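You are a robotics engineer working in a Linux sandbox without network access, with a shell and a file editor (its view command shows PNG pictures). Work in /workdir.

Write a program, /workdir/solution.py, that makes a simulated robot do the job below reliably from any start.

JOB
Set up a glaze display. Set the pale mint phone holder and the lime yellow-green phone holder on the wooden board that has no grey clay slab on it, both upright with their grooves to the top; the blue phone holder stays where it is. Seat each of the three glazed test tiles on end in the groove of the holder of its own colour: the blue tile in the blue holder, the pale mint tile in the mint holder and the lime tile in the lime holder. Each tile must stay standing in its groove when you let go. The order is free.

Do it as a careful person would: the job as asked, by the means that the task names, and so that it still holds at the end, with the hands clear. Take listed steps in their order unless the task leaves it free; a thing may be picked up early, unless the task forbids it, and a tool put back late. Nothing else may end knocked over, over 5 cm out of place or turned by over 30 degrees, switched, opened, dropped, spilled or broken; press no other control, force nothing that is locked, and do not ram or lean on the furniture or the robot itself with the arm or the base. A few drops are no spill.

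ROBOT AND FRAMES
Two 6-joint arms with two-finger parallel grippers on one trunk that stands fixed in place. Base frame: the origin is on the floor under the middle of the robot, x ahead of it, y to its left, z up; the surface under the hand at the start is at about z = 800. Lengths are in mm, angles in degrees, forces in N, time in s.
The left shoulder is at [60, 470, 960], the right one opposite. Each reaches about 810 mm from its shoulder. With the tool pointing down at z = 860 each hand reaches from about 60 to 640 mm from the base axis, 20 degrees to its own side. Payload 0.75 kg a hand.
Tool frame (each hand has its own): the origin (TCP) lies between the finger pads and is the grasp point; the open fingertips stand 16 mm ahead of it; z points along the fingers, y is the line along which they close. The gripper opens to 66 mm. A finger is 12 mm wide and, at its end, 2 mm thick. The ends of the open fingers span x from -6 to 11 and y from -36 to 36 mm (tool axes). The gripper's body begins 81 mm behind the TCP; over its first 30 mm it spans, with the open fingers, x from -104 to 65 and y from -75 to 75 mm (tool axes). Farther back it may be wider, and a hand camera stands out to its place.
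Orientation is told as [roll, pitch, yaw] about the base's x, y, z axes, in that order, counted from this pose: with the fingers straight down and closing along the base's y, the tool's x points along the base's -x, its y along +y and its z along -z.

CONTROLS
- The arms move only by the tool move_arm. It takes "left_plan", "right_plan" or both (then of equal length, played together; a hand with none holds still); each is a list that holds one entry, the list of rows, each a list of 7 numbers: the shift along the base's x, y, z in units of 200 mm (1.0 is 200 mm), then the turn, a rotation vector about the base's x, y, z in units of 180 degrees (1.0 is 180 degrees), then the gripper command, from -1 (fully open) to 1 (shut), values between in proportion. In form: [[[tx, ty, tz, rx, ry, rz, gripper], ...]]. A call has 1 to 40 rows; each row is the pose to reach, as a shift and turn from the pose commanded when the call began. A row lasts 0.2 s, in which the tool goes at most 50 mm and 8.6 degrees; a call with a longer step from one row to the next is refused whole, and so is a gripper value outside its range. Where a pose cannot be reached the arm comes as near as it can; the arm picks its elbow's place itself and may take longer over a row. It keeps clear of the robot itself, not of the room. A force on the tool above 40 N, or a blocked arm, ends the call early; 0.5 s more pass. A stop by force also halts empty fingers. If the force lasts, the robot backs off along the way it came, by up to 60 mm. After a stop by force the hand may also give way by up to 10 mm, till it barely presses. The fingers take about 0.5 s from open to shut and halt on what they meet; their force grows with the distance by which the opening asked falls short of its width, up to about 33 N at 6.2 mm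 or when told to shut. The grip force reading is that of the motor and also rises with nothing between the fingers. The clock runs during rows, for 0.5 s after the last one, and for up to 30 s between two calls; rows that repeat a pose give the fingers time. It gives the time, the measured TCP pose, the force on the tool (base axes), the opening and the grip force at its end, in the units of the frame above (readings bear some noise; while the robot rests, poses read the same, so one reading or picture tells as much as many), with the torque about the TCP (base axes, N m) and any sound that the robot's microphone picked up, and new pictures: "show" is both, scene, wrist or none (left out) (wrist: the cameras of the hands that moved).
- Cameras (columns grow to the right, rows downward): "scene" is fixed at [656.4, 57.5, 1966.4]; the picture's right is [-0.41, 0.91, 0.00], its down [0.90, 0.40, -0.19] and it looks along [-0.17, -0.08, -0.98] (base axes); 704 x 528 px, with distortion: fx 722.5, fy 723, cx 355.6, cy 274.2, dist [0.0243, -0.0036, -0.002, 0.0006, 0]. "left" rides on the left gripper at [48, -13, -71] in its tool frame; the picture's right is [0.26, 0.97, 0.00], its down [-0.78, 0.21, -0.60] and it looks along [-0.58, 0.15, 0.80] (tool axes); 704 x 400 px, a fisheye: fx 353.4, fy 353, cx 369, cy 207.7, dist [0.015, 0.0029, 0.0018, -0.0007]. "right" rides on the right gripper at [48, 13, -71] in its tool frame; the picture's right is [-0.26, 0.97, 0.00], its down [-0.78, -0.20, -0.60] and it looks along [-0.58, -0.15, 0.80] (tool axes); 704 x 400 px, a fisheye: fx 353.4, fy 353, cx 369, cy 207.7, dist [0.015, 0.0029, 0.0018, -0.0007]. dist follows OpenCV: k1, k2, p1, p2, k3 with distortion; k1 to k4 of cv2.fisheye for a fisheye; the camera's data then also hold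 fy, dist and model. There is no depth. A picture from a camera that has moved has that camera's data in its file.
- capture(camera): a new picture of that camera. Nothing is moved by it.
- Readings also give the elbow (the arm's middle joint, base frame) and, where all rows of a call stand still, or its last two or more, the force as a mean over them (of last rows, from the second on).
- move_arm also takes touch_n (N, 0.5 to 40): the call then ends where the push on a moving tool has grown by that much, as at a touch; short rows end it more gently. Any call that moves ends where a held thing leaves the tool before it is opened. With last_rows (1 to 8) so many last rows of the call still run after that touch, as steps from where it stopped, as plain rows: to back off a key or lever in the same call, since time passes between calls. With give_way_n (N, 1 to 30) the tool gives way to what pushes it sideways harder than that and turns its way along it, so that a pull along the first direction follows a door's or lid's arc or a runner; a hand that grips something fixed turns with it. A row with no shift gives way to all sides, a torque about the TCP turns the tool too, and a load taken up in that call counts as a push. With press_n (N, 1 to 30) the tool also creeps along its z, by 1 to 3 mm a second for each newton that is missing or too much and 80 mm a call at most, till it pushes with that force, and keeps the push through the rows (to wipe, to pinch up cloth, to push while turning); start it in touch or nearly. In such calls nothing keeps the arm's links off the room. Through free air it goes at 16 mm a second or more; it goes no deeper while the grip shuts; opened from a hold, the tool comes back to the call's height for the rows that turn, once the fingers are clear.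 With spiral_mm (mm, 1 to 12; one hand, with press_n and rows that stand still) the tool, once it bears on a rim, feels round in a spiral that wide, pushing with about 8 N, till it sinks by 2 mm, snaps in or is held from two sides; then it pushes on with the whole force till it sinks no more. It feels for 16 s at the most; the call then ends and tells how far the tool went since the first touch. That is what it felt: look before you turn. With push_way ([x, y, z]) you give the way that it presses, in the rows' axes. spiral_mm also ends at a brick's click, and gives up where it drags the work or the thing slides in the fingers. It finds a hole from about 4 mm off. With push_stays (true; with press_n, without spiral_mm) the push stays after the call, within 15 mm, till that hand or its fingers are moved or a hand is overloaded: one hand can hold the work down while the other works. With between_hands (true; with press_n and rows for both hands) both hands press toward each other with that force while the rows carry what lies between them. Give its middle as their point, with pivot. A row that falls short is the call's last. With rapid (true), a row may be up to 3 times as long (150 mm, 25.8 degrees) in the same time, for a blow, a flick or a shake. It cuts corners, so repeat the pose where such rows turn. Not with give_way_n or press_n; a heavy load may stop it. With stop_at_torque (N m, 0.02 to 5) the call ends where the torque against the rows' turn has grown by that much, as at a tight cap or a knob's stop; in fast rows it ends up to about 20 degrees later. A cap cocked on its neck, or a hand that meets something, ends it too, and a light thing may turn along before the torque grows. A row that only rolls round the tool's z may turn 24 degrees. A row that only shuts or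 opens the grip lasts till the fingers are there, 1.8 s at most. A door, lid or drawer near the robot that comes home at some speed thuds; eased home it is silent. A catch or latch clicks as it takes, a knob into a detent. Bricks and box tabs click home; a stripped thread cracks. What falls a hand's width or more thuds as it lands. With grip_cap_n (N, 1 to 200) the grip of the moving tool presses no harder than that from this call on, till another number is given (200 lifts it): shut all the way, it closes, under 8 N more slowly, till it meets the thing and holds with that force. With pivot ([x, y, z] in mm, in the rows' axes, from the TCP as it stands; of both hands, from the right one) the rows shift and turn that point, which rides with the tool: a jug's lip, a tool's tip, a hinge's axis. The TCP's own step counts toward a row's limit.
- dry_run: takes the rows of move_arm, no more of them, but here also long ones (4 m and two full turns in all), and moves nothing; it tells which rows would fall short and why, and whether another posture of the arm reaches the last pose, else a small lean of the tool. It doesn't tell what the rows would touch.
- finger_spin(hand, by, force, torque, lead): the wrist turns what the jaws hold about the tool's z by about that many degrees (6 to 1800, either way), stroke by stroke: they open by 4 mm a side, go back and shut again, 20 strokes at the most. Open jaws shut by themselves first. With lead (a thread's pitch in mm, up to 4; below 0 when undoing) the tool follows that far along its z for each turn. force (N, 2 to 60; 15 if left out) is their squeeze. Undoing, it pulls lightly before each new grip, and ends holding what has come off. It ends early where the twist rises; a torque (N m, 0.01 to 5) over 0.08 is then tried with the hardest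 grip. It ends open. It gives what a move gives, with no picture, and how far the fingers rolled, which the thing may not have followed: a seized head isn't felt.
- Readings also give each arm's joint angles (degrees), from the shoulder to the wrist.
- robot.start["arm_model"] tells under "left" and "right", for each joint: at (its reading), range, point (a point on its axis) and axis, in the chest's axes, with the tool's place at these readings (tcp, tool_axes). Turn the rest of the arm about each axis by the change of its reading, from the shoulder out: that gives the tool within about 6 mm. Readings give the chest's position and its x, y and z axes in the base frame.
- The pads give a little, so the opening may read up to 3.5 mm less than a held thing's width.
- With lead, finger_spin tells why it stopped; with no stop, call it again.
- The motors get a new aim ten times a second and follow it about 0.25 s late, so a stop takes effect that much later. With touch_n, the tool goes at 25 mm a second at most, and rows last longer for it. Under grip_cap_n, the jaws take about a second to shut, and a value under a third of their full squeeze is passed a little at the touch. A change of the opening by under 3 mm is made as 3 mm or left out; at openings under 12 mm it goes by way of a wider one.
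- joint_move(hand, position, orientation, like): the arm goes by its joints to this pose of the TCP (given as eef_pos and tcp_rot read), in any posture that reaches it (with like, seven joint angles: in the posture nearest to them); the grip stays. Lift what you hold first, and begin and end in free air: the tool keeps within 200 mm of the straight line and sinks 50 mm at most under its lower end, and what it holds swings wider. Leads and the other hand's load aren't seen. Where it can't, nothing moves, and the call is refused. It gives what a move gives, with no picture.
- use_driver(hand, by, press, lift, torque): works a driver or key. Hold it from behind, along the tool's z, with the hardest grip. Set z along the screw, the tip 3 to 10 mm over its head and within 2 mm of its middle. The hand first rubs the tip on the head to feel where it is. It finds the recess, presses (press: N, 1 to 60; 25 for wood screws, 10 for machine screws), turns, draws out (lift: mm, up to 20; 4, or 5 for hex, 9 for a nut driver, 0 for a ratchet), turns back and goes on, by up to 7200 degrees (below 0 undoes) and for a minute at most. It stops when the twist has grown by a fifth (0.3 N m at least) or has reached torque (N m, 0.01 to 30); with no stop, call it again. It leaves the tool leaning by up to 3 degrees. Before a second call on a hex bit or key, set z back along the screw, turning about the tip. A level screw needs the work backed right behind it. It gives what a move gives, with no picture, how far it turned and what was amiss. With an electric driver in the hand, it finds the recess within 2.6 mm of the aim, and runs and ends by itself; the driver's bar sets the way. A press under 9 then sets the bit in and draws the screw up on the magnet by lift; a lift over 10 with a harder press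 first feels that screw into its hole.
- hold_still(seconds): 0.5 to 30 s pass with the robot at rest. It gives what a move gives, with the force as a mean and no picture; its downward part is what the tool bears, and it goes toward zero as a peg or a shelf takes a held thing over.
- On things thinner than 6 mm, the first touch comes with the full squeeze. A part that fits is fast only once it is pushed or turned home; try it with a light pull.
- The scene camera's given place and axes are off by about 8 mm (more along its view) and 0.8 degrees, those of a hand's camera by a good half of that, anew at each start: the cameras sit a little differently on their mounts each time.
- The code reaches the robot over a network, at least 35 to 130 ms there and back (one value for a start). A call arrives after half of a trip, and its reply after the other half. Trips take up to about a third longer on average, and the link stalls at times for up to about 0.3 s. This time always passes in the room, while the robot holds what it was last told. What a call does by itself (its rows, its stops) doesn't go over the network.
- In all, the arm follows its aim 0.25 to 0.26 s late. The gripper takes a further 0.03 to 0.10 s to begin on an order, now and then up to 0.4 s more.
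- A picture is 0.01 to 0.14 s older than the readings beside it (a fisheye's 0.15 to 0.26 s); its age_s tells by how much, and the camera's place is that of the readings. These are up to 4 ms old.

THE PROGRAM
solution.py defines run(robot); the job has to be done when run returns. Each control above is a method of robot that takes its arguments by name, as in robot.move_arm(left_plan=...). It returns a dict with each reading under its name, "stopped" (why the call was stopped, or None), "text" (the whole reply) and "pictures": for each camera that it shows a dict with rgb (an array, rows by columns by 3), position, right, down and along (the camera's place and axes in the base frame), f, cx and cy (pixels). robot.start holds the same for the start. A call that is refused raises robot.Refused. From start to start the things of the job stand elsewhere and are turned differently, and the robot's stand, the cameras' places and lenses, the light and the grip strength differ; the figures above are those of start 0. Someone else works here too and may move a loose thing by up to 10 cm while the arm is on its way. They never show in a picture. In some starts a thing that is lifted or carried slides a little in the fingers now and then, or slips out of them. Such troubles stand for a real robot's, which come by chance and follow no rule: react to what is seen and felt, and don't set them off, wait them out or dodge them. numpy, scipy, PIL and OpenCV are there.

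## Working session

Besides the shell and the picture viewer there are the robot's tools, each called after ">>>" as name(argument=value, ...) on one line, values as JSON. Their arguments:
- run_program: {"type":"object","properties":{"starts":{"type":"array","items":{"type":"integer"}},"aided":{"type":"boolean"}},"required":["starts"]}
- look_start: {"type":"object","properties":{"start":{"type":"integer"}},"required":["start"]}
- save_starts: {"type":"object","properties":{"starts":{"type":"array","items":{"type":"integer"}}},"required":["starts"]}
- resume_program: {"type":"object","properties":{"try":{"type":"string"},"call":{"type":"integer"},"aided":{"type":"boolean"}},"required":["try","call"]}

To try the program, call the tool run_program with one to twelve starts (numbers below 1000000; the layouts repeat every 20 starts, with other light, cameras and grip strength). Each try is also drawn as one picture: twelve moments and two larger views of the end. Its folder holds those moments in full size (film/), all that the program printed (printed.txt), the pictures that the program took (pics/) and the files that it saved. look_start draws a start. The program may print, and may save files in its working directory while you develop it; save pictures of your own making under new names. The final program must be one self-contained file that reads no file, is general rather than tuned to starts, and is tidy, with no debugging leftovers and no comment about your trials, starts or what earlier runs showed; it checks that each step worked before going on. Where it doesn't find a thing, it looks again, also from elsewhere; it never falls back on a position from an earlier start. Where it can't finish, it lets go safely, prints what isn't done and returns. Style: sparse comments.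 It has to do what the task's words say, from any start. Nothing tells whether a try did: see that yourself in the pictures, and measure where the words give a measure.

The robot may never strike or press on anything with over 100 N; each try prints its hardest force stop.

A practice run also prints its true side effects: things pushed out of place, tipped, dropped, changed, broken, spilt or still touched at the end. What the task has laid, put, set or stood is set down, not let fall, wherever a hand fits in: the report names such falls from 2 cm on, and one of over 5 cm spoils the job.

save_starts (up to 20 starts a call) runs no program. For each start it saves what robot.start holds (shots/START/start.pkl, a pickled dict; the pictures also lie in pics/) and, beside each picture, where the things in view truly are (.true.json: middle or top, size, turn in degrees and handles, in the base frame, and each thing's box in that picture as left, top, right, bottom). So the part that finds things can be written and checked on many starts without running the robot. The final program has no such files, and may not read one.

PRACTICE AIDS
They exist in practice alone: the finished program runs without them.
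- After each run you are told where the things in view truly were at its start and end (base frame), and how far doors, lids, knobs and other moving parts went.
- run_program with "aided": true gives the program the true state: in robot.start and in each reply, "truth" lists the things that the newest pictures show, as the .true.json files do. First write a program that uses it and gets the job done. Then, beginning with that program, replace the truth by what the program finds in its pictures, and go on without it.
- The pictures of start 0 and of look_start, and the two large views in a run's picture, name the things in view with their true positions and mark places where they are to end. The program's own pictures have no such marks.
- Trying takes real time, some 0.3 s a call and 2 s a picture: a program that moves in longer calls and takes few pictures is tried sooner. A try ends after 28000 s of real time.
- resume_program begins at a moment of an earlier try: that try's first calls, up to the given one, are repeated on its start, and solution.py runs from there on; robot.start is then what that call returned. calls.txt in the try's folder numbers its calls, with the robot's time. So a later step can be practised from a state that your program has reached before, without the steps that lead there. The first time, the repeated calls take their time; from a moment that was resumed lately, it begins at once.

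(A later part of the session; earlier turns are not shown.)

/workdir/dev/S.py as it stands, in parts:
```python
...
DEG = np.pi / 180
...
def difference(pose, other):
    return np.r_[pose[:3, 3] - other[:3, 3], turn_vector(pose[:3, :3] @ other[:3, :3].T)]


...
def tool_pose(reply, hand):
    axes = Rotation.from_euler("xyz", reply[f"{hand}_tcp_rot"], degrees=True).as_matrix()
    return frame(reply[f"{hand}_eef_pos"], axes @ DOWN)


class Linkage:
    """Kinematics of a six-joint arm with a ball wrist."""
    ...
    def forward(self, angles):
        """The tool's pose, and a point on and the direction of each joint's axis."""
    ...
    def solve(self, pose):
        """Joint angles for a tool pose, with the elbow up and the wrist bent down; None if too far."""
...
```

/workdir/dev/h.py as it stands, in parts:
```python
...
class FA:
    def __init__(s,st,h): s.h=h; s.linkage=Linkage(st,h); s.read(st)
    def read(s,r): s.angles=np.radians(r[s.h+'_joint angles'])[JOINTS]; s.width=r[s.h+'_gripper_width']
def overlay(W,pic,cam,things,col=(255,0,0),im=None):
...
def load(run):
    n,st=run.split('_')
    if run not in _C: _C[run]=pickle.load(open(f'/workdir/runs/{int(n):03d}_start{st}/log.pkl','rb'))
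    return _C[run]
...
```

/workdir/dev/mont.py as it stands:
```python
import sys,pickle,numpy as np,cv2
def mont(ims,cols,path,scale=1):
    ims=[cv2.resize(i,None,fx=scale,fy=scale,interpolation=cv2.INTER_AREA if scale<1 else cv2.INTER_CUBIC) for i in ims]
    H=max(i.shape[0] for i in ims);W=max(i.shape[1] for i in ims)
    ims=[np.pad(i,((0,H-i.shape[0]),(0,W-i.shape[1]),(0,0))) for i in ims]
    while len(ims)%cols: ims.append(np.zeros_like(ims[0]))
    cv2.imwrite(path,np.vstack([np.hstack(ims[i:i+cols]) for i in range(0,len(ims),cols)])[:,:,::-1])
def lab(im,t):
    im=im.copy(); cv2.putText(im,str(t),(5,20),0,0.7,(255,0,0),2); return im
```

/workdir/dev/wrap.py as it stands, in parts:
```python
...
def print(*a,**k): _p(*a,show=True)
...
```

```bash
cd /workdir && grep -n '!!' runs/013_start12/log.txt | cut -c1-150; cat > dev/q1.py <<'E'
from h import *
st,L,sn=load(sys.argv[1]); hand=sys.argv[2]; lk=Linkage(st,hand)
for s in sn:
    if s['cam']!=hand: continue
    cmd,learnt,op=s['cmd'][hand]; a=s['arms'][hand][0]; q=lk.solve(cmd)
    d=difference(lk.forward(a)[0],cmd)
    print(s['n'],'meas-cmd',d[:3].round(1),(d[3:]/DEG).round(1),'dq',((a-q)/DEG).round(1),'L-',(learnt[0]/DEG).round(1),'L+',(learnt[1]/DEG).round(1))
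E
python dev/q1.py 13_12 right | sed 's/  */ /g' | head -70
```

```text
144:   !! 99 stopped in row 7 (right hand): the held thing left the tool; the commanded pose is now the measured one
173:   !! 115 stopped in row 9 (right hand): the held thing left the tool; the commanded pose is now the measured one
732:   !! 472 stopped in row 7 (left hand): the held thing left the tool; the commanded pose is now the measured one
881:   !! 570 stopped in row 6 (left hand): the held thing left the tool; the commanded pose is now the measured one
7 meas-cmd [ -0.5 -2.9 -20.8] [-1.6 1.3 -0.1] dq [-0.2 1.7 0.5 0.1 -0.2 -0. ] L- [ 0. 0. 0.1 -0.1 -0.1 -0. ] L+ [-0.1 0. 0. 0. 0. 0. ]
43 meas-cmd [ -4.1 -2. -14.1] [-0.5 1.9 0. ] dq [-0.1 1.2 0.8 0.1 -0.1 -0.1] L- [ 0.1 0. 0.3 -0. -0.1 -0.1] L+ [-0.1 -0.1 0.1 0. -0.1 -0. ]
46 meas-cmd [ -3.8 -2. -18. ] [-0.1 2.1 -0.2] dq [-0.2 1.6 0.7 0.1 -0.2 -0.1] L- [-0. 0. 0.3 -0. -0.2 -0.1] L+ [-0.1 0. 0.3 0.1 -0.1 -0. ]
48 meas-cmd [ -4.8 -2.3 -17.8] [-0.3 2.2 0. ] dq [-0.2 1.8 0.3 -0.2 0.1 -0.1] L- [-0.1 0. 0.3 -0. -0.1 -0.1] L+ [-0.1 0.2 0.1 -0. -0.1 -0. ]
50 meas-cmd [ -3.8 -0.6 -14.2] [-0. 1.7 -0.1] dq [-0.1 1.5 0.1 0.1 0.1 -0. ] L- [-0.1 0. 0. -0. 0. -0.1] L+ [-0.1 0.2 0.1 0.1 -0.1 -0. ]
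53 meas-cmd [ -5.7 -2.3 -18.8] [-0.4 2.1 -0.1] dq [-0.1 1.6 0.7 -0.2 -0.2 -0. ] L- [-0.1 0.1 0.2 -0.1 0. -0.1] L+ [-0.1 0.2 0.1 0.1 -0.2 0. ]
55 meas-cmd [ -2.1 -0.7 -15.9] [-1.1 1.3 -0. ] dq [ 0.1 1.7 -0.1 -0.3 0.1 0.3] L- [-0.1 0.1 -0.1 -0.3 0.1 -0.1] L+ [ 0. 0.2 0.1 0.1 -0.2 0.2]
62 meas-cmd [ -4.1 -1.5 -17.9] [-0.9 1.7 0.1] dq [ 0. 1.5 0.6 0.2 -0.2 -0.2] L- [-0.1 0. -0.1 -0.1 0.1 -0.1] L+ [ 0. 0.2 0.3 0.1 -0.4 0.1]
66 meas-cmd [-1.8 -2.5 -9.5] [-1. 0.9 0.2] dq [-0.1 1.1 0.3 0.3 0. -0.5] L- [-0. 0.1 -0.2 -0.1 0.1 -0.3] L+ [-0. 0.1 0.3 0.3 -0.2 0.1]
68 meas-cmd [ -3.6 -5.7 -11.4] [-1.2 0.9 -0.1] dq [-0.1 0.9 0.9 0. -0.3 -0. ] L- [-0. 0.1 0.1 -0.1 -0.1 -0.3] L+ [-0.1 -0.2 0.3 0.3 -0.2 0.1]
71 meas-cmd [ -3.6 -5. -12.1] [-1.5 0.8 0.1] dq [ 0.1 1.2 0.5 -0.3 -0. 0.2] L- [-0. 0.1 0.1 -0.1 -0.1 -0.3] L+ [-0.1 -0.2 0.3 0.3 -0.2 0.1]
74 meas-cmd [ -3.4 -3.8 -11.8] [-1.3 1.1 0.1] dq [-0. 1.2 0.4 0.3 0.1 -0.3] L- [-0. 0.1 0.1 -0. -0.1 -0.3] L+ [-0.1 -0.2 0.3 0.3 -0.1 -0. ]
76 meas-cmd [ -3.5 -4.3 -16. ] [-1.5 1.3 -0. ] dq [-0. 1.6 0.5 -0. -0.2 -0. ] L- [ 0. 0.1 0.1 -0. -0.1 -0.2] L+ [-0.1 0. 0.3 0.3 -0.1 -0. ]
84 meas-cmd [ -3.4 -3.1 -13.7] [-1.2 1.2 -0.1] dq [ 0. 1.3 0.6 0.1 -0.2 0.1] L- [ 0. 0. 0.1 0. -0.1 -0.2] L+ [-0.1 0. 0.3 0.3 -0.2 0.1]
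90 meas-cmd [ -4.8 -1.8 -11.5] [-0.9 1. 0.2] dq [ 0.2 1. 0.7 -0.2 -0.4 -0.2] L- [-0.1 -0.1 0.2 -0.1 -0.3 -0.3] L+ [ 0.1 -0.1 0.4 0.2 -0. 0.1]
92 meas-cmd [ -3. -3.8 -11. ] [-1.4 1.1 -0. ] dq [-0. 1.1 0.3 -0.7 -0. 0.5] L- [-0.1 -0.1 0.1 -0.1 -0.1 -0.3] L+ [ 0.1 -0.2 0.4 -0.1 -0. 0.4]
95 meas-cmd [ -4. -4. -12.3] [-1.1 1.1 0. ] dq [-0. 1.2 0.5 -0.2 -0.2 -0.1] L- [-0.1 -0.1 0.1 -0.1 -0.1 -0.3] L+ [ 0.1 -0.2 0.4 -0.1 -0. 0.4]
98 meas-cmd [ -3.3 -3.6 -12.2] [-1.2 0.9 0.3] dq [ 0. 1.2 0.4 -0.4 -0.2 -0.1] L- [-0.1 -0.1 0. -0.2 -0.1 -0.3] L+ [ 0.1 -0.2 0.4 -0.1 0. 0.3]
106 meas-cmd [-1.9 -0.4 -1.9] [-0.2 1.1 -0.1] dq [-0.1 0.4 -0.2 0.1 0.7 0.4] L- [ 0.2 -0.6 -0.5 -0.3 0.2 -0.1] L+ [-0. -0.5 0.1 0.2 0.5 0.5]
108 meas-cmd [-2.1 -1.4 -2.6] [-0.4 0.7 0.2] dq [-0. 0.3 -0. -0.2 0.5 0.2] L- [ 0.2 -0.6 -0.5 -0.3 0.3 -0.1] L+ [-0.1 -0.8 0.1 0.2 0.5 0.5]
111 meas-cmd [-3.3 -1.8 -4.6] [-0.4 1.1 0.3] dq [-0.1 0.6 0. 0. 0.7 -0. ] L- [ 0.2 -0.6 -0.5 -0.3 0.3 -0.1] L+ [-0.1 -0.8 0.1 0.2 0.5 0.5]
114 meas-cmd [-1.8 -1. -4.4] [-0.4 1. 0.1] dq [-0.1 0.7 -0.2 0. 0.6 0.1] L- [ 0.2 -0.6 -0.7 -0.2 0.3 -0.1] L+ [-0.1 -0.8 0.1 0.2 0.7 0.4]
122 meas-cmd [-2.5 -1. -3.8] [-0.4 1.2 0.5] dq [-0.1 0.6 -0.3 0.5 1. -0.6] L- [ 0.5 -0.7 -0.8 -0.4 0.6 -0.4] L+ [-0.3 -0.8 -0.2 0.5 0.7 0.5]
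124 meas-cmd [-2. -1.1 -3.5] [-0.3 1. 0.8] dq [-0.1 0.6 -0.3 0.5 0.9 -1. ] L- [ 0.5 -0.7 -0.8 -0.4 0.7 -0.4] L+ [-0.4 -0.8 -0.2 0.8 0.7 0.2]
127 meas-cmd [-2. -1.3 -4.4] [-0.3 0.9 0.9] dq [-0.2 0.6 -0.2 0.5 0.6 -1.2] L- [ 0.5 -0.7 -0.8 -0.4 0.7 -0.4] L+ [-0.4 -0.8 -0.2 0.8 0.7 0.2]
130 meas-cmd [-2.8 -1. -4. ] [-0.3 1.2 0.6] dq [-0.2 0.6 -0.2 0.7 0.9 -1. ] L- [ 0.5 -0.7 -0.8 -0.1 0.7 -0.4] L+ [-0.4 -0.8 -0.2 0.8 0.8 -0.1]
132 meas-cmd [-1.5 -1.3 -0.9] [-0.1 0.8 0.5] dq [-0.2 0.2 -0.1 0.6 0.8 -0.9] L- [ 0.5 -1. -0.8 -0.1 0.7 -0.7] L+ [-0.6 -0.8 -0.1 1. 0.8 -0.1]
139 meas-cmd [-0.4 -3.3 -3.1] [-0.2 1.2 0.3] dq [-0.6 0.5 -0.1 0.8 0.9 -1.1] L- [ 0.2 -1. -0.8 0.2 0.7 -0.7] L+ [-0.6 -0.8 -0.1 1. 0.9 -0.4]
145 meas-cmd [-3.8 -1.7 -3. ] [-0.2 1. 0.4] dq [-0.1 0.3 0.3 0. 0.6 -0.1] L- [ 0.5 -0.8 -0.5 -0.1 0.7 -0.5] L+ [-0.6 -0.9 -0.4 0.9 1. -0.1]
147 meas-cmd [-4.4 -1. -2.6] [-0.3 1. 0.6] dq [ 0.1 0.3 0.1 -0.2 0.8 0.1] L- [ 0.5 -0.8 -0.3 -0.1 0.7 -0.5] L+ [-0.5 -1. -0.4 0.7 1. 0.1]
150 meas-cmd [-2.3 -0.2 -1.9] [0.1 0.9 0.3] dq [-0.1 0.5 -0.1 0.2 0.8 -0.1] L- [ 0.5 -0.8 -0.3 -0.1 0.7 -0.5] L+ [-0.5 -1. -0.4 0.7 1. 0.1]
153 meas-cmd [-2.1 0.5 -1.1] [0.4 0.8 0.4] dq [-0.1 0.4 -0.1 0.6 0.8 -0.5] L- [ 0.5 -0.8 -0.3 0.2 0.7 -0.5] L+ [-0.5 -1. -0.4 0.7 1. -0. ]
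157 meas-cmd [ 1.3 -1.3 -6.7] [-2.1 1.4 0.7] dq [ 0.1 1.5 -2.3 -2.8 2. 2.6] L- [ 0.5 -0.8 -0.6 -0.1 1. -0.5] L+ [-0.5 -0.7 -0.4 0.7 1. 0.3]
159 meas-cmd [ -0.8 1. -11. ] [-2. 1.7 1.2] dq [ 0.2 2.7 -3.9 -2.1 3.2 2.3] L- [ 0.5 -0.8 -0.9 -0.4 1. -0.5] L+ [-0.4 -0.4 -0.4 0.7 1.2 0.6]
163 meas-cmd [ 0.7 -1.2 -11.7] [-2.3 1.6 0.7] dq [ 0.1 2.4 -3.4 -2.6 2.7 2.6] L- [ 0.5 0.1 -0.9 -0.4 1.2 0.4] L+ [-0.4 -0.4 -1.2 -0.2 1.2 0.6]
167 meas-cmd [ -2. 1.9 -12. ] [-2. 1.7 0.9] dq [ 0.4 2.3 -3. -2.4 2.3 2.6] L- [ 0.4 0.7 -0.9 -0.4 1.2 1.2] L+ [-0. -0.1 -1.2 -1.1 1.2 0.6]
171 meas-cmd [ -0.6 -1.1 -12.4] [-2.2 1.6 0.5] dq [ 0.1 2. -2.6 -2.5 2.1 2.5] L- [ 0.3 0.7 -0.9 -0.4 1.2 1.2] L+ [-0. 0.2 -1.2 -1.2 1.2 0.6]
173 meas-cmd [ 2.1 -0.8 -13.8] [-2.4 1.6 0.5] dq [ 0.1 3. -4.2 -2.6 2.8 2.7] L- [ 0.3 1. -1.2 -0.7 1.2 1.2] L+ [-0. 0.2 -1.2 -1.2 1.2 0.9]
177 meas-cmd [ -0.6 0.4 -13.5] [-2.2 1.9 0.7] dq [ 0.2 2.4 -3.1 -2.4 2.5 2.6] L- [ 0.2 0.9 -1.2 -0.7 1.2 1.2] L+ [ 0.1 0.4 -1.2 -1.2 1.2 0.9]
181 meas-cmd [ 0.4 0.2 -11.2] [-2. 1.6 0.7] dq [ 0.2 2.3 -3.2 -2.4 2.3 2.6] L- [ 0.2 0.9 -1.2 -0.7 1.2 1.2] L+ [ 0.1 0.7 -1.2 -1.2 1.2 0.9]
185 meas-cmd [ -1.9 -0.5 -15.7] [-2. 2.3 0.7] dq [ 0.1 2.4 -2.5 -2.2 2.3 2.5] L- [ 0.2 0.9 -1.2 -0.7 1.2 1.2] L+ [ 0.1 0.5 -1.2 -1.2 1.2 0.9]
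187 meas-cmd [ 2.3 0.9 -10.7] [-2.1 1.4 0.6] dq [ 0.2 2.9 -4.4 -2.4 2.8 2.8] L- [ 0.2 1.2 -1.2 -1. 1.2 1.2] L+ [ 0.1 0.5 -1.2 -1.2 1.2 1.2]
191 meas-cmd [ -0.5 0.3 -13.4] [-2.2 1.7 0.8] dq [ 0.2 2.4 -2.9 -2.3 2.4 2.4] L- [ 0.2 0.8 -1.2 -1. 1.2 1.2] L+ [ 0.2 0.6 -1.2 -1.2 1.2 1.2]
195 meas-cmd [-1.1 0.1 -9.9] [-1.9 1.6 0.8] dq [ 0.2 1.9 -2.7 -2.3 2.3 2.4] L- [ 0.2 0.5 -1.2 -1. 1.2 1.2] L+ [ 0.2 0.6 -1.2 -1.2 1.2 1.2]
199 meas-cmd [ -1.6 -0.2 -12.7] [-2. 1.9 0.7] dq [ 0.2 2.1 -2.6 -2.2 2.2 2.5] L- [ 0.2 0.5 -1.2 -1. 1.2 1.2] L+ [ 0.2 0.3 -1.2 -1.2 1.2 1.2]
214 meas-cmd [-3.9 -0.2 -5.5] [-0.1 1.5 0.5] dq [-0. 1. -0.1 0.2 0.9 -0.1] L- [ 0.3 0.5 -0.7 -0.7 0.9 0.6] L+ [-0.1 -0.6 -0.8 -0.6 1.2 0.7]
216 meas-cmd [-3. -1.1 -6.1] [-0.1 1.4 0. ] dq [-0.1 0.9 0.1 0.5 0.6 -0.2] L- [ 0.3 0.5 -0.4 -0.7 0.7 0.6] L+ [-0.2 -0.8 -0.8 -0.3 1.2 0.4]
219 meas-cmd [-3.4 -1.6 -7.7] [-0.3 1.3 0.4] dq [-0.1 1.2 -0.1 0.1 0.8 -0.2] L- [ 0.3 0.5 -0.4 -0.7 0.7 0.6] L+ [-0.2 -0.8 -0.8 -0.3 1.2 0.4]
222 meas-cmd [0.4 1.3 3.9] [0.4 0.2 0.4] dq [-0.1 -0. -0.6 -0.1 0.9 0.2] L- [ 0.3 0.2 -0.5 -0.4 0.7 0.6] L+ [-0.2 -0.8 -0.8 -0.3 1.2 0.2]
225 meas-cmd [ 2.2 -1. -10.6] [-2.1 2. 0.5] dq [ 0. 2.1 -2.5 -2.7 1.9 2.9] L- [ 0.2 0.2 -0.8 -0.7 0.7 0.6] L+ [-0.2 -0.5 -0.8 -0.3 1.2 0.5]
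227 meas-cmd [ 0. 1.6 -15.4] [-2.3 2. 1. ] dq [ 0.3 3.3 -4.3 -2.4 3.1 2.7] L- [ 0.2 0.2 -1.1 -1. 0.7 0.6] L+ [-0. -0.2 -0.8 -0.3 1.2 0.8]
231 meas-cmd [ -1.6 1.4 -10.7] [-2. 1.5 1. ] dq [ 0.3 2.2 -3.1 -2.3 2.5 2.3] L- [ 0.3 0.9 -1.1 -1. 1.2 1.2] L+ [ 0.1 -0.2 -1.2 -1.2 1.2 0.8]
235 meas-cmd [ -1.6 0.1 -17.1] [-2.2 2. 0.9] dq [ 0.2 2.6 -2.8 -2.3 2.3 2.2] L- [ 0.2 0.9 -1.1 -1. 1.2 1.2] L+ [ 0.2 0.3 -1.2 -1.2 1.2 0.8]
239 meas-cmd [ -1.9 -0.1 -13.8] [-2.1 2.1 0.7] dq [ 0.2 2.3 -2.8 -2.3 2.4 2.7] L- [ 0.2 0.9 -1.1 -1. 1.2 1.2] L+ [ 0.2 0.6 -1.2 -1.2 1.2 0.8]
241 meas-cmd [ 2.1 0.8 -9.5] [-2.2 1.2 0.7] dq [ 0.2 2.9 -4.7 -2.5 3. 2.7] L- [ 0.2 1.2 -1.2 -1.2 1.2 1.2] L+ [ 0.2 0.6 -1.2 -1.2 1.2 1.1]
245 meas-cmd [ 0.9 0.6 -12.7] [-2.1 1.7 1. ] dq [ 0.1 2.8 -4. -2.4 3. 2.5] L- [ 0.2 1.2 -1.2 -1.2 1.2 1.2] L+ [ 0.1 0.7 -1.2 -1.2 1.2 1.1]
249 meas-cmd [ -0.8 -1.2 -13.6] [-2.4 1.8 0.7] dq [ 0.2 2.1 -2.6 -2.7 2.2 2.6] L- [ 0.2 0.9 -1.2 -1.2 1.2 1.2] L+ [ 0.1 0.7 -1.2 -1.2 1.2 1.1]
253 meas-cmd [ -1.8 -0.2 -16. ] [-2.3 2.3 0.7] dq [ 0.2 2.5 -2.8 -2.5 2.4 2.8] L- [ 0.2 0.9 -1.2 -1.2 1.2 1.2] L+ [ 0.2 0.6 -1.2 -1.2 1.2 1.1]
255 meas-cmd [ 0.9 0.8 -10.1] [-2.1 1.6 0.7] dq [ 0.2 2.7 -4.2 -2.4 3. 2.7] L- [ 0.2 1. -1.2 -1.2 1.2 1.2] L+ [ 0.2 0.6 -1.2 -1.2 1.2 1.2]
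259 meas-cmd [ -1.2 -0.5 -15.2] [-2.2 1.9 0.7] dq [ 0.2 2.3 -2.4 -2.1 2.2 2.1] L- [ 0.2 0.9 -1.2 -1.2 1.2 1.2] L+ [ 0.2 0.4 -1.2 -1.2 1.2 1.2]
263 meas-cmd [ -3.3 -0.3 -18.4] [-2.3 2.4 0.6] dq [ 0.3 2.3 -1.9 -2.2 1.9 2.4] L- [ 0.2 0.9 -1.2 -1.2 1.2 1.2] L+ [ 0.2 0.3 -1.2 -1.2 1.2 1.2]
267 meas-cmd [ -2.8 -0.4 -16.5] [-2.1 2.3 0.7] dq [ 0.2 2.3 -2.4 -2.2 2.2 2.4] L- [ 0.2 0.9 -1.2 -1.2 1.2 1.2] L+ [ 0.2 0.4 -1.2 -1.2 1.2 1.2]
282 meas-cmd [-2.3 0. -3.5] [0.1 1.2 0.2] dq [-0.1 0.7 -0.1 0.3 0.7 -0. ] L- [ 0.3 0.9 -0.7 -0.7 0.8 0.6] L+ [-0.1 -0.5 -1. -0.6 1.2 0.6]
284 meas-cmd [-4.6 -0.1 -5.4] [-0.1 1.4 0.2] dq [ 0.1 0.8 0.2 0.5 0.6 -0.1] L- [ 0.3 0.9 -0.4 -0.7 0.6 0.6] L+ [-0.1 -0.8 -1. -0.3 1.2 0.3]
287 meas-cmd [-4.4 -0.7 -8.7] [-0.5 1.5 0.5] dq [ 0.1 1.3 -0.2 -0. 0.7 0. ] L- [ 0.3 0.9 -0.4 -0.7 0.6 0.6] L+ [-0.1 -0.8 -1. -0.3 1.2 0.3]
290 meas-cmd [1. 1.5 5.7] [ 0.5 -0. 0.3] dq [-0.1 -0.3 -0.5 -0.1 0.7 0.3] L- [ 0.3 0.6 -0.4 -0.4 0.6 0.6] L+ [-0.1 -0.8 -1. -0.3 1.2 0.2]
293 meas-cmd [ 1.9 -0.2 -11. ] [-2.3 1.9 0.4] dq [ 0.2 2. -2.4 -2.9 1.8 2.9] L- [ 0.3 0.6 -0.7 -0.7 0.6 0.6] L+ [-0.1 -0.5 -1. -0.3 1.2 0.5]
295 meas-cmd [ -0.4 1.1 -19. ] [-2.5 2.2 0.8] dq [ 0.3 3.3 -3.7 -2.3 2.7 2.4] L- [ 0.3 0.6 -1. -1. 0.6 0.6] L+ [ 0. -0.2 -1. -0.3 1.2 0.8]
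299 meas-cmd [ -0.7 -1.4 -14.7] [-2.4 1.7 0.8] dq [ 0.1 2.3 -2.6 -2.4 2.4 2.1] L- [ 0.2 0.7 -1. -1. 1.2 1.2] L+ [ 0.1 0.1 -1.2 -1.2 1.2 0.8]
303 meas-cmd [ -0.5 1. -10.3] [-2. 1.7 0.7] dq [ 0.3 2.3 -3.4 -2.4 2.5 2.8] L- [ 0.2 0.6 -1. -1. 1.2 1.2] L+ [ 0.2 0.4 -1.2 -1.2 1.2 0.8]
```

```bash
cd /workdir && ls runs/013_start12 | grep -v '^o[0-9]' ; cat runs/013_start12/printed.txt | cut -c1-200 | head -60; grep -h '!!' runs/01[0-3]*/log.txt | cut -c1-100 | sort | uniq -c | sort -rn | head -40; grep -c '!!' runs/01[0-3]*/log.txt
```

```text
calls.txt
film
film.png
log.pkl
log.txt
pics
printed.txt
solution.py
== lay blue tile call 74
   !! 99 stopped in row 7 (right hand): the held thing left the tool; the commanded pose is now the measured one
[99] the right arm stopped: stopped in row 7 (right hand): the held thing left the tool; the commanded pose is now the measured one
   !! 115 stopped in row 9 (right hand): the held thing left the tool; the commanded pose is now the measured one
[115] the right arm stopped: stopped in row 9 (right hand): the held thing left the tool; the commanded pose is now the measured one
== lay blue tile call 130
[200] the blue tile does not go into its groove
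== put_down blue tile call 200
[268] the blue tile does not go into its groove
== put_down blue tile call 268
[336] the blue tile does not go into its groove
== put_down blue tile call 336
[403] the blue tile does not go into its groove
== put_down blue tile call 403
[422] the blue tile is not where it should be
  [454] release lime tile est lean 1.3 at [ 8.8  1.2 42.7] true lean 0 at [10.   0.8] 817.0
  [461] judge lime tile lean 0 at [10.5  2. ] true [0]
   !! 472 stopped in row 7 (left hand): the held thing left the tool; the commanded pose is now the measured one
[472] the left arm stopped: stopped in row 7 (left hand): the held thing left the tool; the commanded pose is now the measured one
  [503] release mint tile est lean 2.5 at [10.3 -2.8 42.4] true lean 2 at [ 9. -2.] 818.0
  [510] judge mint tile lean 41 at [27.7 -2. ] true [42]
[541] a pose is out of the left arm's reach
== put_down mint tile call 541
   !! 570 stopped in row 6 (left hand): the held thing left the tool; the commanded pose is now the measured one
[570] the left arm stopped: stopped in row 6 (left hand): the held thing left the tool; the commanded pose is now the measured one
[583] the grip on the mint tile is 0 mm wide
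  [617] release mint tile est lean -0.2 at [11.7 -2.4 42.6] true lean -1 at [11. -2.] 818.0
  [624] judge mint tile lean 0 at [13. -2.] true [0]
  [628] judge lime tile lean 0 at [8.5 0. ] true [0]
  [634] judge mint tile lean 0 at [13. -2.] true [0]
Not done: the blue tile does not stand in its groove
cpu 102 calls 638 final tilts [('blue', 0), ('mint', 90), ('lime', 90)]
      1    !! 99 stopped in row 7 (right hand): the held thing left the tool; the commanded pose is now the 
      1    !! 74 stopped in row 6 (left hand): the held thing left the tool; the commanded pose is now the m
      1    !! 58 stopped in row 6 (right hand): the held thing left the tool; the commanded pose is now the 
      1    !! 570 stopped in row 6 (left hand): the held thing left the tool; the commanded pose is now the 
      1    !! 472 stopped in row 7 (left hand): the held thing left the tool; the commanded pose is now the 
      1    !! 27 stopped in row 7 (left hand): the held thing left the tool; the commanded pose is now the m
      1    !! 265 stopped in row 5 (left hand): the held thing left the tool; the commanded pose is now the 
      1    !! 251 stopped in row 5 (left hand): the held thing left the tool; the commanded pose is now the 
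      1    !! 115 stopped in row 9 (right hand): the held thing left the tool; the commanded pose is now the
runs/011_start11/log.txt:0
runs/011_start2/log.txt:0
runs/011_start6/log.txt:0
runs/011_start7/log.txt:0
runs/012_start2/log.txt:0
runs/012_start6/log.txt:1
runs/012_start7/log.txt:0
runs/013_start0/log.txt:0
runs/013_start12/log.txt:4
runs/013_start17/log.txt:0
runs/013_start4/log.txt:1
runs/013_start5/log.txt:3
runs/013_start6/log.txt:0
```

```bash
cd /workdir && cat > dev/q2.py <<'E'
from h import *
for run in ('13_12','13_5','13_4','12_6'):
    st,L,sn=load(run)
    for i,(k,kw,o) in enumerate(L):
        if o.get('stopped'):
            h='left' if 'left' in o['stopped'] else 'right'
            print(run,i+1,o['stopped'][:30])
            for j in range(i-4,i+1):
                k2,kw2,o2=L[j]
                if k2!='capture': 
                    rows=np.array(kw2[h+'_plan'][0]); print('    ',j+1,o2['time'],o2[h+'_eef_pos'],o2[h+'_tcp_rot'],o2[h+'_gripper_width'],len(rows),'rows z',(rows[:10,2]*200).round(0),'rot',(np.linalg.norm(rows[:10,3:6],axis=1)*180).round(0))
            print('     ',o['text'][-200:].replace('\n',' | ') if 'sound' in o['text'] or 'thud' in o['text'] else '')
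E
python dev/q2.py | sed 's/  */ /g'
```

```text
13_12 99 stopped in row 7 (right hand):Traceback (most recent call last):
  File "/workdir/dev/q2.py", line 11, in <module>
    rows=np.array(kw2[h+'_plan'][0]); print('    ',j+1,o2['time'],o2[h+'_eef_pos'],o2[h+'_tcp_rot'],o2[h+'_gripper_width'],len(rows),'rows z',(rows[:10,2]*200).round(0),'rot',(np.linalg.norm(rows[:10,3:6],axis=1)*180).round(0))
                  ~~~^^^^^^^^^^^
KeyError: 'left_plan'
```

```bash
cd /workdir && sed -i "s/h='left' if 'left' in o\['stopped'\] else 'right'/h='left' if 'left hand' in o['stopped'] else 'right'/" dev/q2.py && python dev/q2.py | sed 's/  */ /g'
```

```text
13_12 99 stopped in row 7 (right hand):
 96 199.7 [355.4, -91.9, 819.3] [1.0, -43.1, 117.0] 49.0 3 rows z [0. 0. 0.] rot [0. 0. 0.]
 97 202.1 [355.2, -92.2, 843.4] [0.8, -43.0, 117.4] 49.0 9 rows z [15. 21. 26. 30. 35. 35. 35. 35. 24.] rot [1. 2. 2. 2. 2. 2. 2. 2. 0.]
 99 205.0 [377.7, -90.7, 865.6] [24.0, -37.7, 76.7] 0.0 19 rows z [10. 14. 24. 27. 30. 33. 35. 24. 12. 36.] rot [ 1. 5. 11. 17. 23. 29. 35. 39. 43. 48.]
 
13_12 115 stopped in row 9 (right hand):
 112 230.9 [370.2, -95.6, 821.0] [0.4, -35.4, 115.2] 49.0 3 rows z [0. 0. 0.] rot [0. 0. 0.]
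 113 233.2 [370.7, -95.4, 846.1] [0.5, -35.7, 115.1] 49.0 9 rows z [17. 22. 27. 32. 36. 36. 36. 36. 25.] rot [1. 1. 1. 1. 1. 1. 1. 1. 0.]
 115 236.6 [397.6, -96.7, 871.9] [26.5, -30.8, 63.8] 0.0 19 rows z [17. 20. 23. 26. 29. 32. 35. 37. 40. 43.] rot [ 2. 6. 12. 18. 24. 30. 36. 42. 48. 55.]
 
13_12 472 stopped in row 7 (left hand): 
 468 895.3 [321.8, 104.2, 818.7] [-0.5, -26.9, -38.5] 66.0 7 rows z [-11. -15. -19. -23. -23. -23. -23.] rot [1. 1. 1. 1. 1. 1. 1.]
 469 896.0 [321.7, 104.3, 818.8] [-0.5, -26.8, -38.7] 66.0 1 rows z [12.] rot [2.]
 471 897.7 [323.4, 104.4, 819.6] [-0.6, -27.1, -38.2] 49.0 3 rows z [0. 0. 0.] rot [0. 0. 0.]
 472 899.9 [324.0, 105.4, 846.4] [-0.9, -27.3, -37.5] 0.0 9 rows z [16. 21. 26. 30. 35. 35. 35. 35. 25.] rot [2. 2. 2. 2. 2. 2. 2. 2. 0.]
 
13_12 570 stopped in row 6 (left hand): 
 567 1070.3 [499.5, 205.8, 819.2] [2.2, -37.2, -95.7] 49.0 3 rows z [0. 0. 0.] rot [0. 0. 0.]
 568 1072.6 [496.0, 205.5, 834.7] [2.5, -38.2, -97.6] 49.0 9 rows z [16. 21. 26. 30. 35. 35. 35. 35. 25.] rot [3. 3. 3. 3. 3. 3. 3. 3. 3.]
 570 1075.6 [456.6, 195.8, 861.4] [10.1, -18.0, -120.1] 0.0 19 rows z [21. 22. 25. 28. 31. 33. 35. 37. 40. 44.] rot [ 4. 8. 13. 18. 24. 29. 35. 40. 45. 51.]
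 
13_5 74 stopped in row 6 (left hand): 
 70 155.5 [325.2, 1.9, 818.7] [0.9, -13.0, -54.7] 65.5 8 rows z [-18. -22. -25. -29. -32. -32. -32. -32.] rot [2. 2. 2. 2. 2. 2. 2. 2.]
 71 156.3 [325.1, 2.0, 818.8] [0.9, -13.0, -54.7] 65.5 1 rows z [20.] rot [2.]
 73 158.0 [325.2, 2.1, 818.9] [0.8, -13.0, -54.6] 49.0 3 rows z [0. 0. 0.] rot [0. 0. 0.]
 74 160.1 [326.3, 0.1, 845.3] [0.6, -13.8, -54.3] 0.0 9 rows z [20. 24. 29. 34. 39. 39. 39. 39. 24.] rot [2. 2. 2. 2. 2. 2. 2. 2. 0.]
 
13_5 251 stopped in row 5 (left hand): 
 248 596.8 [439.7, 291.2, 817.7] [-1.8, -34.3, -97.1] 49.0 3 rows z [0. 0. 0.] rot [0. 0. 0.]
 249 599.2 [435.5, 292.3, 840.1] [-3.5, -34.6, -96.3] 49.0 9 rows z [12. 17. 22. 27. 31. 31. 31. 31. 25.] rot [1. 1. 1. 1. 1. 1. 1. 1. 1.]
 251 601.9 [411.8, 287.6, 860.9] [0.0, -23.2, -110.0] 0.0 20 rows z [18. 18. 18. 20. 24. 27. 30. 34. 37. 40.] rot [ 1. 4. 8. 14. 20. 26. 31. 37. 43. 48.]
 
13_5 265 stopped in row 5 (left hand): 
 261 625.1 [431.3, 313.4, 816.1] [1.3, -32.9, -88.3] 65.5 8 rows z [-12. -15. -18. -22. -25. -25. -25. -25.] rot [3. 3. 3. 2. 2. 2. 2. 2.]
 262 625.9 [431.4, 313.8, 816.5] [1.4, -32.8, -87.7] 65.8 1 rows z [11.] rot [1.]
 264 627.6 [430.8, 313.9, 816.6] [1.7, -32.6, -87.5] 49.0 3 rows z [0. 0. 0.] rot [0. 0. 0.]
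 265 629.6 [432.9, 316.7, 840.6] [3.6, -31.7, -88.7] 0.0 9 rows z [16. 21. 25. 30. 35. 35. 35. 35. 24.] rot [3. 3. 3. 3. 3. 3. 3. 3. 1.]
 
13_4 58 stopped in row 6 (right hand):
 55 123.6 [575.2, -279.0, 822.6] [1.8, 27.9, -108.8] 21.1 3 rows z [0. 0. 0.] rot [0. 0. 0.]
 56 126.0 [573.7, -279.7, 842.0] [1.5, 27.5, -108.9] 21.1 9 rows z [19. 24. 29. 33. 38. 38. 38. 38. 25.] rot [2. 2. 2. 2. 2. 2. 2. 2. 0.]
 58 128.1 [539.4, -198.1, 865.1] [3.8, 27.0, -99.6] 0.0 15 rows z [15. 19. 26. 28. 31. 31. 32. 32. 33. 33.] rot [ 2. 3. 5. 7. 9. 11. 13. 15. 17. 20.]
 
12_6 27 stopped in row 7 (left hand): 
 24 63.1 [543.5, 247.0, 829.3] [-6.8, 1.3, -30.9] 55.1 7 rows z [-26. -37. -48. -48. -48. -48. -33.] rot [2. 2. 2. 2. 2. 2. 0.]
 26 64.9 [543.6, 247.0, 829.4] [-6.8, 1.3, -30.9] 41.0 3 rows z [0. 0. 0.] rot [0. 0. 0.]
 27 67.0 [544.8, 247.5, 856.3] [-6.4, 1.1, -31.0] 0.0 9 rows z [20. 25. 30. 34. 39. 39. 39. 39. 23.] rot [2. 2. 2. 2. 2. 2. 2. 2. 0.]
 
```

```bash
cd /workdir && cat dev/rel.py; for f in runs/01[2-8]*/printed.txt; do echo $f; grep -hE 'release|judge|variant|VAR' $f | cut -c1-130 | sed 's/  */ /g' | head -70; done | head -220
```

```text
VARIANTS=['base','direct','cap','unload','fwd','air']
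COLOUR='mint'; N=36
class XJ(Job):
    k=0; res=[]
    def tilt(s,tile,hand):
        r=s.robot.capture(camera=hand); t=[x for x in r['truth'] if x['name']==tile.colour+' test tile' and 'centre' in x][0]
        h=[x for x in r['truth'] if x['name'].startswith(tile.colour) and 'holder' in x['name'] and 'centre' in x][0]
        q=turn(-Z*h['yaw']*DEG)@(np.array(t['centre'])-h['centre'])
        return 90-t['tilt'],q[0],t['foot_top_z'][0]
    def stand(self, tile, goal):
        world, planner, hand, holder = self.world, self.planner, tile.hand, self.world.holders[tile.colour]
        arm=self.arms[hand]; seat0 = inverse(world.pose(holder)) @ goal; side=np.sign(seat0[0,2]); seat=seat0
        def release(height, gap=4.5):
            above = shifted(seat, (gap * side, 0, height))
            return world.pose(holder) @ above @ inverse(world.own_pose(tile))
        self.travel(hand, release(50), 13); self.track(hand, holder, 20); self.reach(hand, release(38)); self.track(hand, holder)
        while True:
            v=VARIANTS[self.k%len(VARIANTS)]; XJ.k+=1
            seat=nudged(seat0,np.r_[0,0,0,0,side*2*DEG*(v=='fwd'),0])
            self.reach(hand, release(13)); self.track(hand, holder)
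            self.slide(hand, release(5, GAP), step=3)
            if v=='air':
                self.slide(hand, release(1.5, GAP), step=2)
            else: self.touch_down(hand, release(0, GAP))
            if v=='unload': arm.play([shifted(arm.command,Z*5)]*3)
            self.track(hand, holder); p=inverse(world.pose(holder))@world.pose(tile); own=world.own_pose(tile)
            if v=='cap':
                robot=self.robot; robot.move_arm(grip_cap_n=2,**{hand+'_plan':[[[0]*6+[1]]*6]})
                arm.grip(53); robot.move_arm(grip_cap_n=200,**{hand+'_plan':[[[0]*6+[1-2*53/66]]]}); arm.grip(66)
            elif v=='direct': arm.grip(66)
            else: arm.ease_open(66)
            arm.play([arm.command]*5)
            t=self.tilt(tile,hand); self.res.append((v,t[0]>12))
            LOG.append('%s est x%.1f z%.1f lean %.1f roll %.1f -> %s'%(v,p[0,3],p[2,3],np.degrees(np.arcsin(p[2,2])),np.degrees(np.arcsin(p[2,1])),np.round(t,1)))
            if t[0]>12 or self.k>=N or abs(own[0,3]-self.own0[0,3])+abs(own[2,3]-self.own0[2,3])>12: break
            world.put(tile,inverse(world.hand_pose(hand))@world.pose(holder)@shifted(seat_pose(tile.colour,side,0),X*side*GAP),IN_HAND,hand)
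            arm.grip(0); self.slide(hand, shifted(world.hand_pose(hand), Z*13), step=5); self.track(hand, holder)
        world.put(tile,seat0,groove=holder); self.slide(hand, retreat_pose(world.hand_pose(hand)), step=8); self.sides[tile]=side
        self.judge(tile); LOG.append('   judge %.0f'%np.degrees(self.leans[tile]))
    def take(s,t):
        p=super().take(t); s.own0=s.world.own_pose(t); return p
    def steps(s):
        for st in super().steps():
            if st[1] in HANDS or st[1] is s.world.board or (st[1].colour==COLOUR and st[1].kind=='holder'): yield st
        t=s.world.tiles[COLOUR]
        if s.k<N and t.origin is not None: yield s.seat_tile,t,N+6
LOG=[]
def run(robot):
    J=XJ(robot)
    try: J.work()
    except Exception as e: print(repr(e))
    open('log.txt','w').write('\n'.join(LOG))
    print({v:'%d/%d'%(sum(f for w,f in J.res if w==v),sum(1 for w,f in J.res if w==v)) for v in VARIANTS})
runs/012_start2/printed.txt
 [101] release blue tile est lean 0.6 at [ 0.5 0.3 41.7] true lean 1 at [1. 1.] 817.0
 [108] judge blue tile lean 0 at [ 2. -2.] true [0]
 [136] release lime tile est lean -0.0 at [ 1.1 -1.7 41.4] true lean 0 at [ 2. -2.] 817.0
 [143] judge lime tile lean 0 at [ 3.5 -2. ] true [0]
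 [172] release mint tile est lean 0.5 at [ 3.1 0.3 40.7] true lean 1 at [4. 0.] 818.0
 [179] judge mint tile lean 0 at [3.5 0. ] true [5]
 [185] judge blue tile lean 0 at [ 2. -2.] true [0]
 [191] judge lime tile lean 0 at [ 3.5 -2. ] true [0]
runs/012_start6/printed.txt
 [105] release blue tile est lean -1.3 at [-3.8 1.9 49.9] true lean 26 at [12. -0.] 840.0
 [116] judge blue tile lean 0 at [10. -4.] true [81]
 [145] release lime tile est lean -0.2 at [ 1.3 -1.2 41.6] true lean 0 at [ 2. -1.] 817.0
 [152] judge lime tile lean 0 at [ 1.5 -2. ] true [0]
 [185] release mint tile est lean 3.7 at [ 9.4 0.6 42. ] true lean 0 at [9. 0.6] 818.0
 [200] judge mint tile lean 0 at [10.5 2. ] true [0]
 [206] judge blue tile lean 0 at [10. -2.] true [81]
 [212] judge lime tile lean 0 at [ 3.5 -2. ] true [0]
runs/012_start7/printed.txt
 [92] release blue tile est lean 0.4 at [ 0.8 0.2 41.6] true lean 1 at [0. 1.] 817.0
 [99] judge blue tile lean 0 at [2. 0.] true [0]
 [128] release lime tile est lean 0.1 at [ 1. -0.5 42.2] true lean 0 at [ 2. -1.] 817.0
 [135] judge lime tile lean 0 at [3.5 0. ] true [0]
 [164] release mint tile est lean 0.2 at [ 2.9 -0.3 41.4] true lean 1 at [3. 0.1] 819.0
 [171] judge mint tile lean 33 at [-4.6 -2. ] true [31]
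 [198] release mint tile est lean 0.5 at [ 3.1 1.2 42.1] true lean 1 at [3. 1.1] 818.0
 [205] judge mint tile lean 33 at [-4.6 2. ] true [31]
 [232] release mint tile est lean 0.3 at [ 3. 1.1 42.6] true lean 0 at [4. 0.1] 818.0
 [239] judge mint tile lean 0 at [5.5 2. ] true [0]
 [245] judge blue tile lean 0 at [ 4. -2.] true [0]
 [251] judge lime tile lean 0 at [3.5 0. ] true [0]
runs/013_start0/printed.txt
 [94] release blue tile est lean 0.0 at [ 1.6 1.3 40.2] true lean 0 at [2. 2.] 817.0
 [101] judge blue tile lean 32 at [-9.2 2. ] true [28]
 [152] release blue tile est lean 0.0 at [ 1.5 0. 41. ] true lean 1 at [1. 0.] 817.0
 [159] judge blue tile lean 0 at [ 1. -2.] true [3]
 [208] release lime tile est lean -0.3 at [ 3. -1.7 41.1] true lean 0 at [ 4. -2.] 817.0
 [215] judge lime tile lean 0 at [ 2.5 -2. ] true [0]
 [244] release mint tile est lean 0.2 at [ 5.1 0.5 42.3] true lean 0 at [ 5. -0.1] 818.0
 [251] judge mint tile lean 32 at [-4.6 0. ] true [31]
 [276] release mint tile est lean 0.1 at [ 5.6 2.5 43.2] true lean 0 at [6. 1.9] 818.0
 [283] judge mint tile lean 0 at [6.5 2. ] true [0]
 [287] judge blue tile lean 0 at [ 3. -4.] true [3]
 [291] judge lime tile lean 0 at [ 2.5 -2. ] true [0]
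 [297] judge mint tile lean 0 at [4.5 2. ] true [0]
runs/013_start12/printed.txt
 [454] release lime tile est lean 1.3 at [ 8.8 1.2 42.7] true lean 0 at [10. 0.8] 817.0
 [461] judge lime tile lean 0 at [10.5 2. ] true [0]
 [503] release mint tile est lean 2.5 at [10.3 -2.8 42.4] true lean 2 at [ 9. -2.] 818.0
 [510] judge mint tile lean 41 at [27.7 -2. ] true [42]
 [617] release mint tile est lean -0.2 at [11.7 -2.4 42.6] true lean -1 at [11. -2.] 818.0
 [624] judge mint tile lean 0 at [13. -2.] true [0]
 [628] judge lime tile lean 0 at [8.5 0. ] true [0]
 [634] judge mint tile lean 0 at [13. -2.] true [0]
runs/013_start17/printed.txt
 [89] release blue tile est lean -0.0 at [ 7.6 0.9 43. ] true lean 0 at [7. 1.] 817.0
 [96] judge blue tile lean 44 at [21.9 2. ] true [40]
 [143] release blue tile est lean -0.1 at [ 8.2 0.5 42.9] true lean 0 at [8. 0.9] 817.0
 [150] judge blue tile lean 0 at [9. 0.] true [0]
 [176] release lime tile est lean -0.1 at [ 2.6 -1.6 42.4] true lean 0 at [ 3. -2.] 817.0
 [183] judge lime tile lean 0 at [ 2.5 -2. ] true [0]
 [208] release mint tile est lean 0.2 at [ 5.1 0.8 42.7] true lean 1 at [5. 0.9] 818.0
 [215] judge mint tile lean 26 at [-4.3 0. ] true [31]
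 [240] release mint tile est lean -0.0 at [ 4.6 2.4 43.2] true lean 0 at [5. 1.9] 818.0
 [247] judge mint tile lean 30 at [-4.6 2. ] true [31]
 [273] release mint tile est lean -0.2 at [ 3.8 2.6 43.6] true lean 0 at [3.1 2.9] 818.0
 [280] judge mint tile lean 0 at [4.5 2. ] true [0]
 [284] judge blue tile lean 0 at [ 7. -2.] true [0]
 [288] judge lime tile lean 0 at [ 2.5 -2. ] true [0]
 [294] judge mint tile lean 0 at [4.5 4. ] true [0]
runs/013_start4/printed.txt
 [112] release blue tile est lean -1.2 at [ 9.2 0.3 42. ] true lean 0 at [8. 1.] 817.0
 [118] judge blue tile lean 41 at [22.2 0. ] true [40]
 [176] release lime tile est lean -2.0 at [ 3.6 1.9 43.2] true lean 0 at [5. 2.] 817.0
 [183] judge lime tile lean 0 at [4.5 2. ] true [0]
 [208] release mint tile est lean 0.2 at [ 5.7 0.1 43.2] true lean 0 at [ 5. -1.] 818.0
 [215] judge mint tile lean 32 at [-4.6 0. ] true [31]
 [240] release mint tile est lean -0.1 at [ 4.7 -0. 44. ] true lean 0 at [ 5. -1.] 818.0
 [247] judge mint tile lean 0 at [4.5 0. ] true [0]
 [251] judge lime tile lean 0 at [4.5 2. ] true [0]
 [255] judge mint tile lean 0 at [4.5 0. ] true [0]
runs/013_start5/printed.txt
 [230] release lime tile est lean -0.4 at [ 4. -0.3 43.1] true lean -1 at [ 4. -0.] 818.0
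 [237] judge lime tile lean 0 at [2.5 0. ] true [0]
 [298] release mint tile est lean -0.0 at [ 3.3 -1.2 42.4] true lean 0 at [ 4. -1.] 818.0
 [305] judge mint tile lean 3 at [ 2.3 -2. ] true [0]
 [309] judge lime tile lean 0 at [2.5 0. ] true [0]
 [315] judge mint tile lean 0 at [ 4.5 -2. ] true [0]
runs/013_start6/printed.txt
 [90] release blue tile est lean -0.3 at [ 3.4 4.4 43.6] true lean 0 at [3. 4.] 818.0
 [97] judge blue tile lean 0 at [5. 0.] true [0]
 [124] release lime tile est lean -0.3 at [ 2.2 -2.3 42. ] true lean 0 at [ 3. -2.] 817.0
 [131] judge lime tile lean 0 at [ 2.5 -4. ] true [0]
 [158] release mint tile est lean -0.2 at [ 4.4 0.5 41. ] true lean 0 at [ 5. -0.1] 818.0
 [165] judge mint tile lean 0 at [4.5 0. ] true [0]
 [169] judge blue tile lean 0 at [5. 0.] true [0]
 [173] judge lime tile lean 0 at [ 2.5 -4. ] true [0]
 [179] judge mint tile lean 0 at [6.5 0. ] true [0]
runs/014_start17/printed.txt
runs/015_start17/printed.txt
runs/016_start17/printed.txt
runs/017_start17/printed.txt
runs/018_start17/printed.txt
runs/018_start7/printed.txt
```

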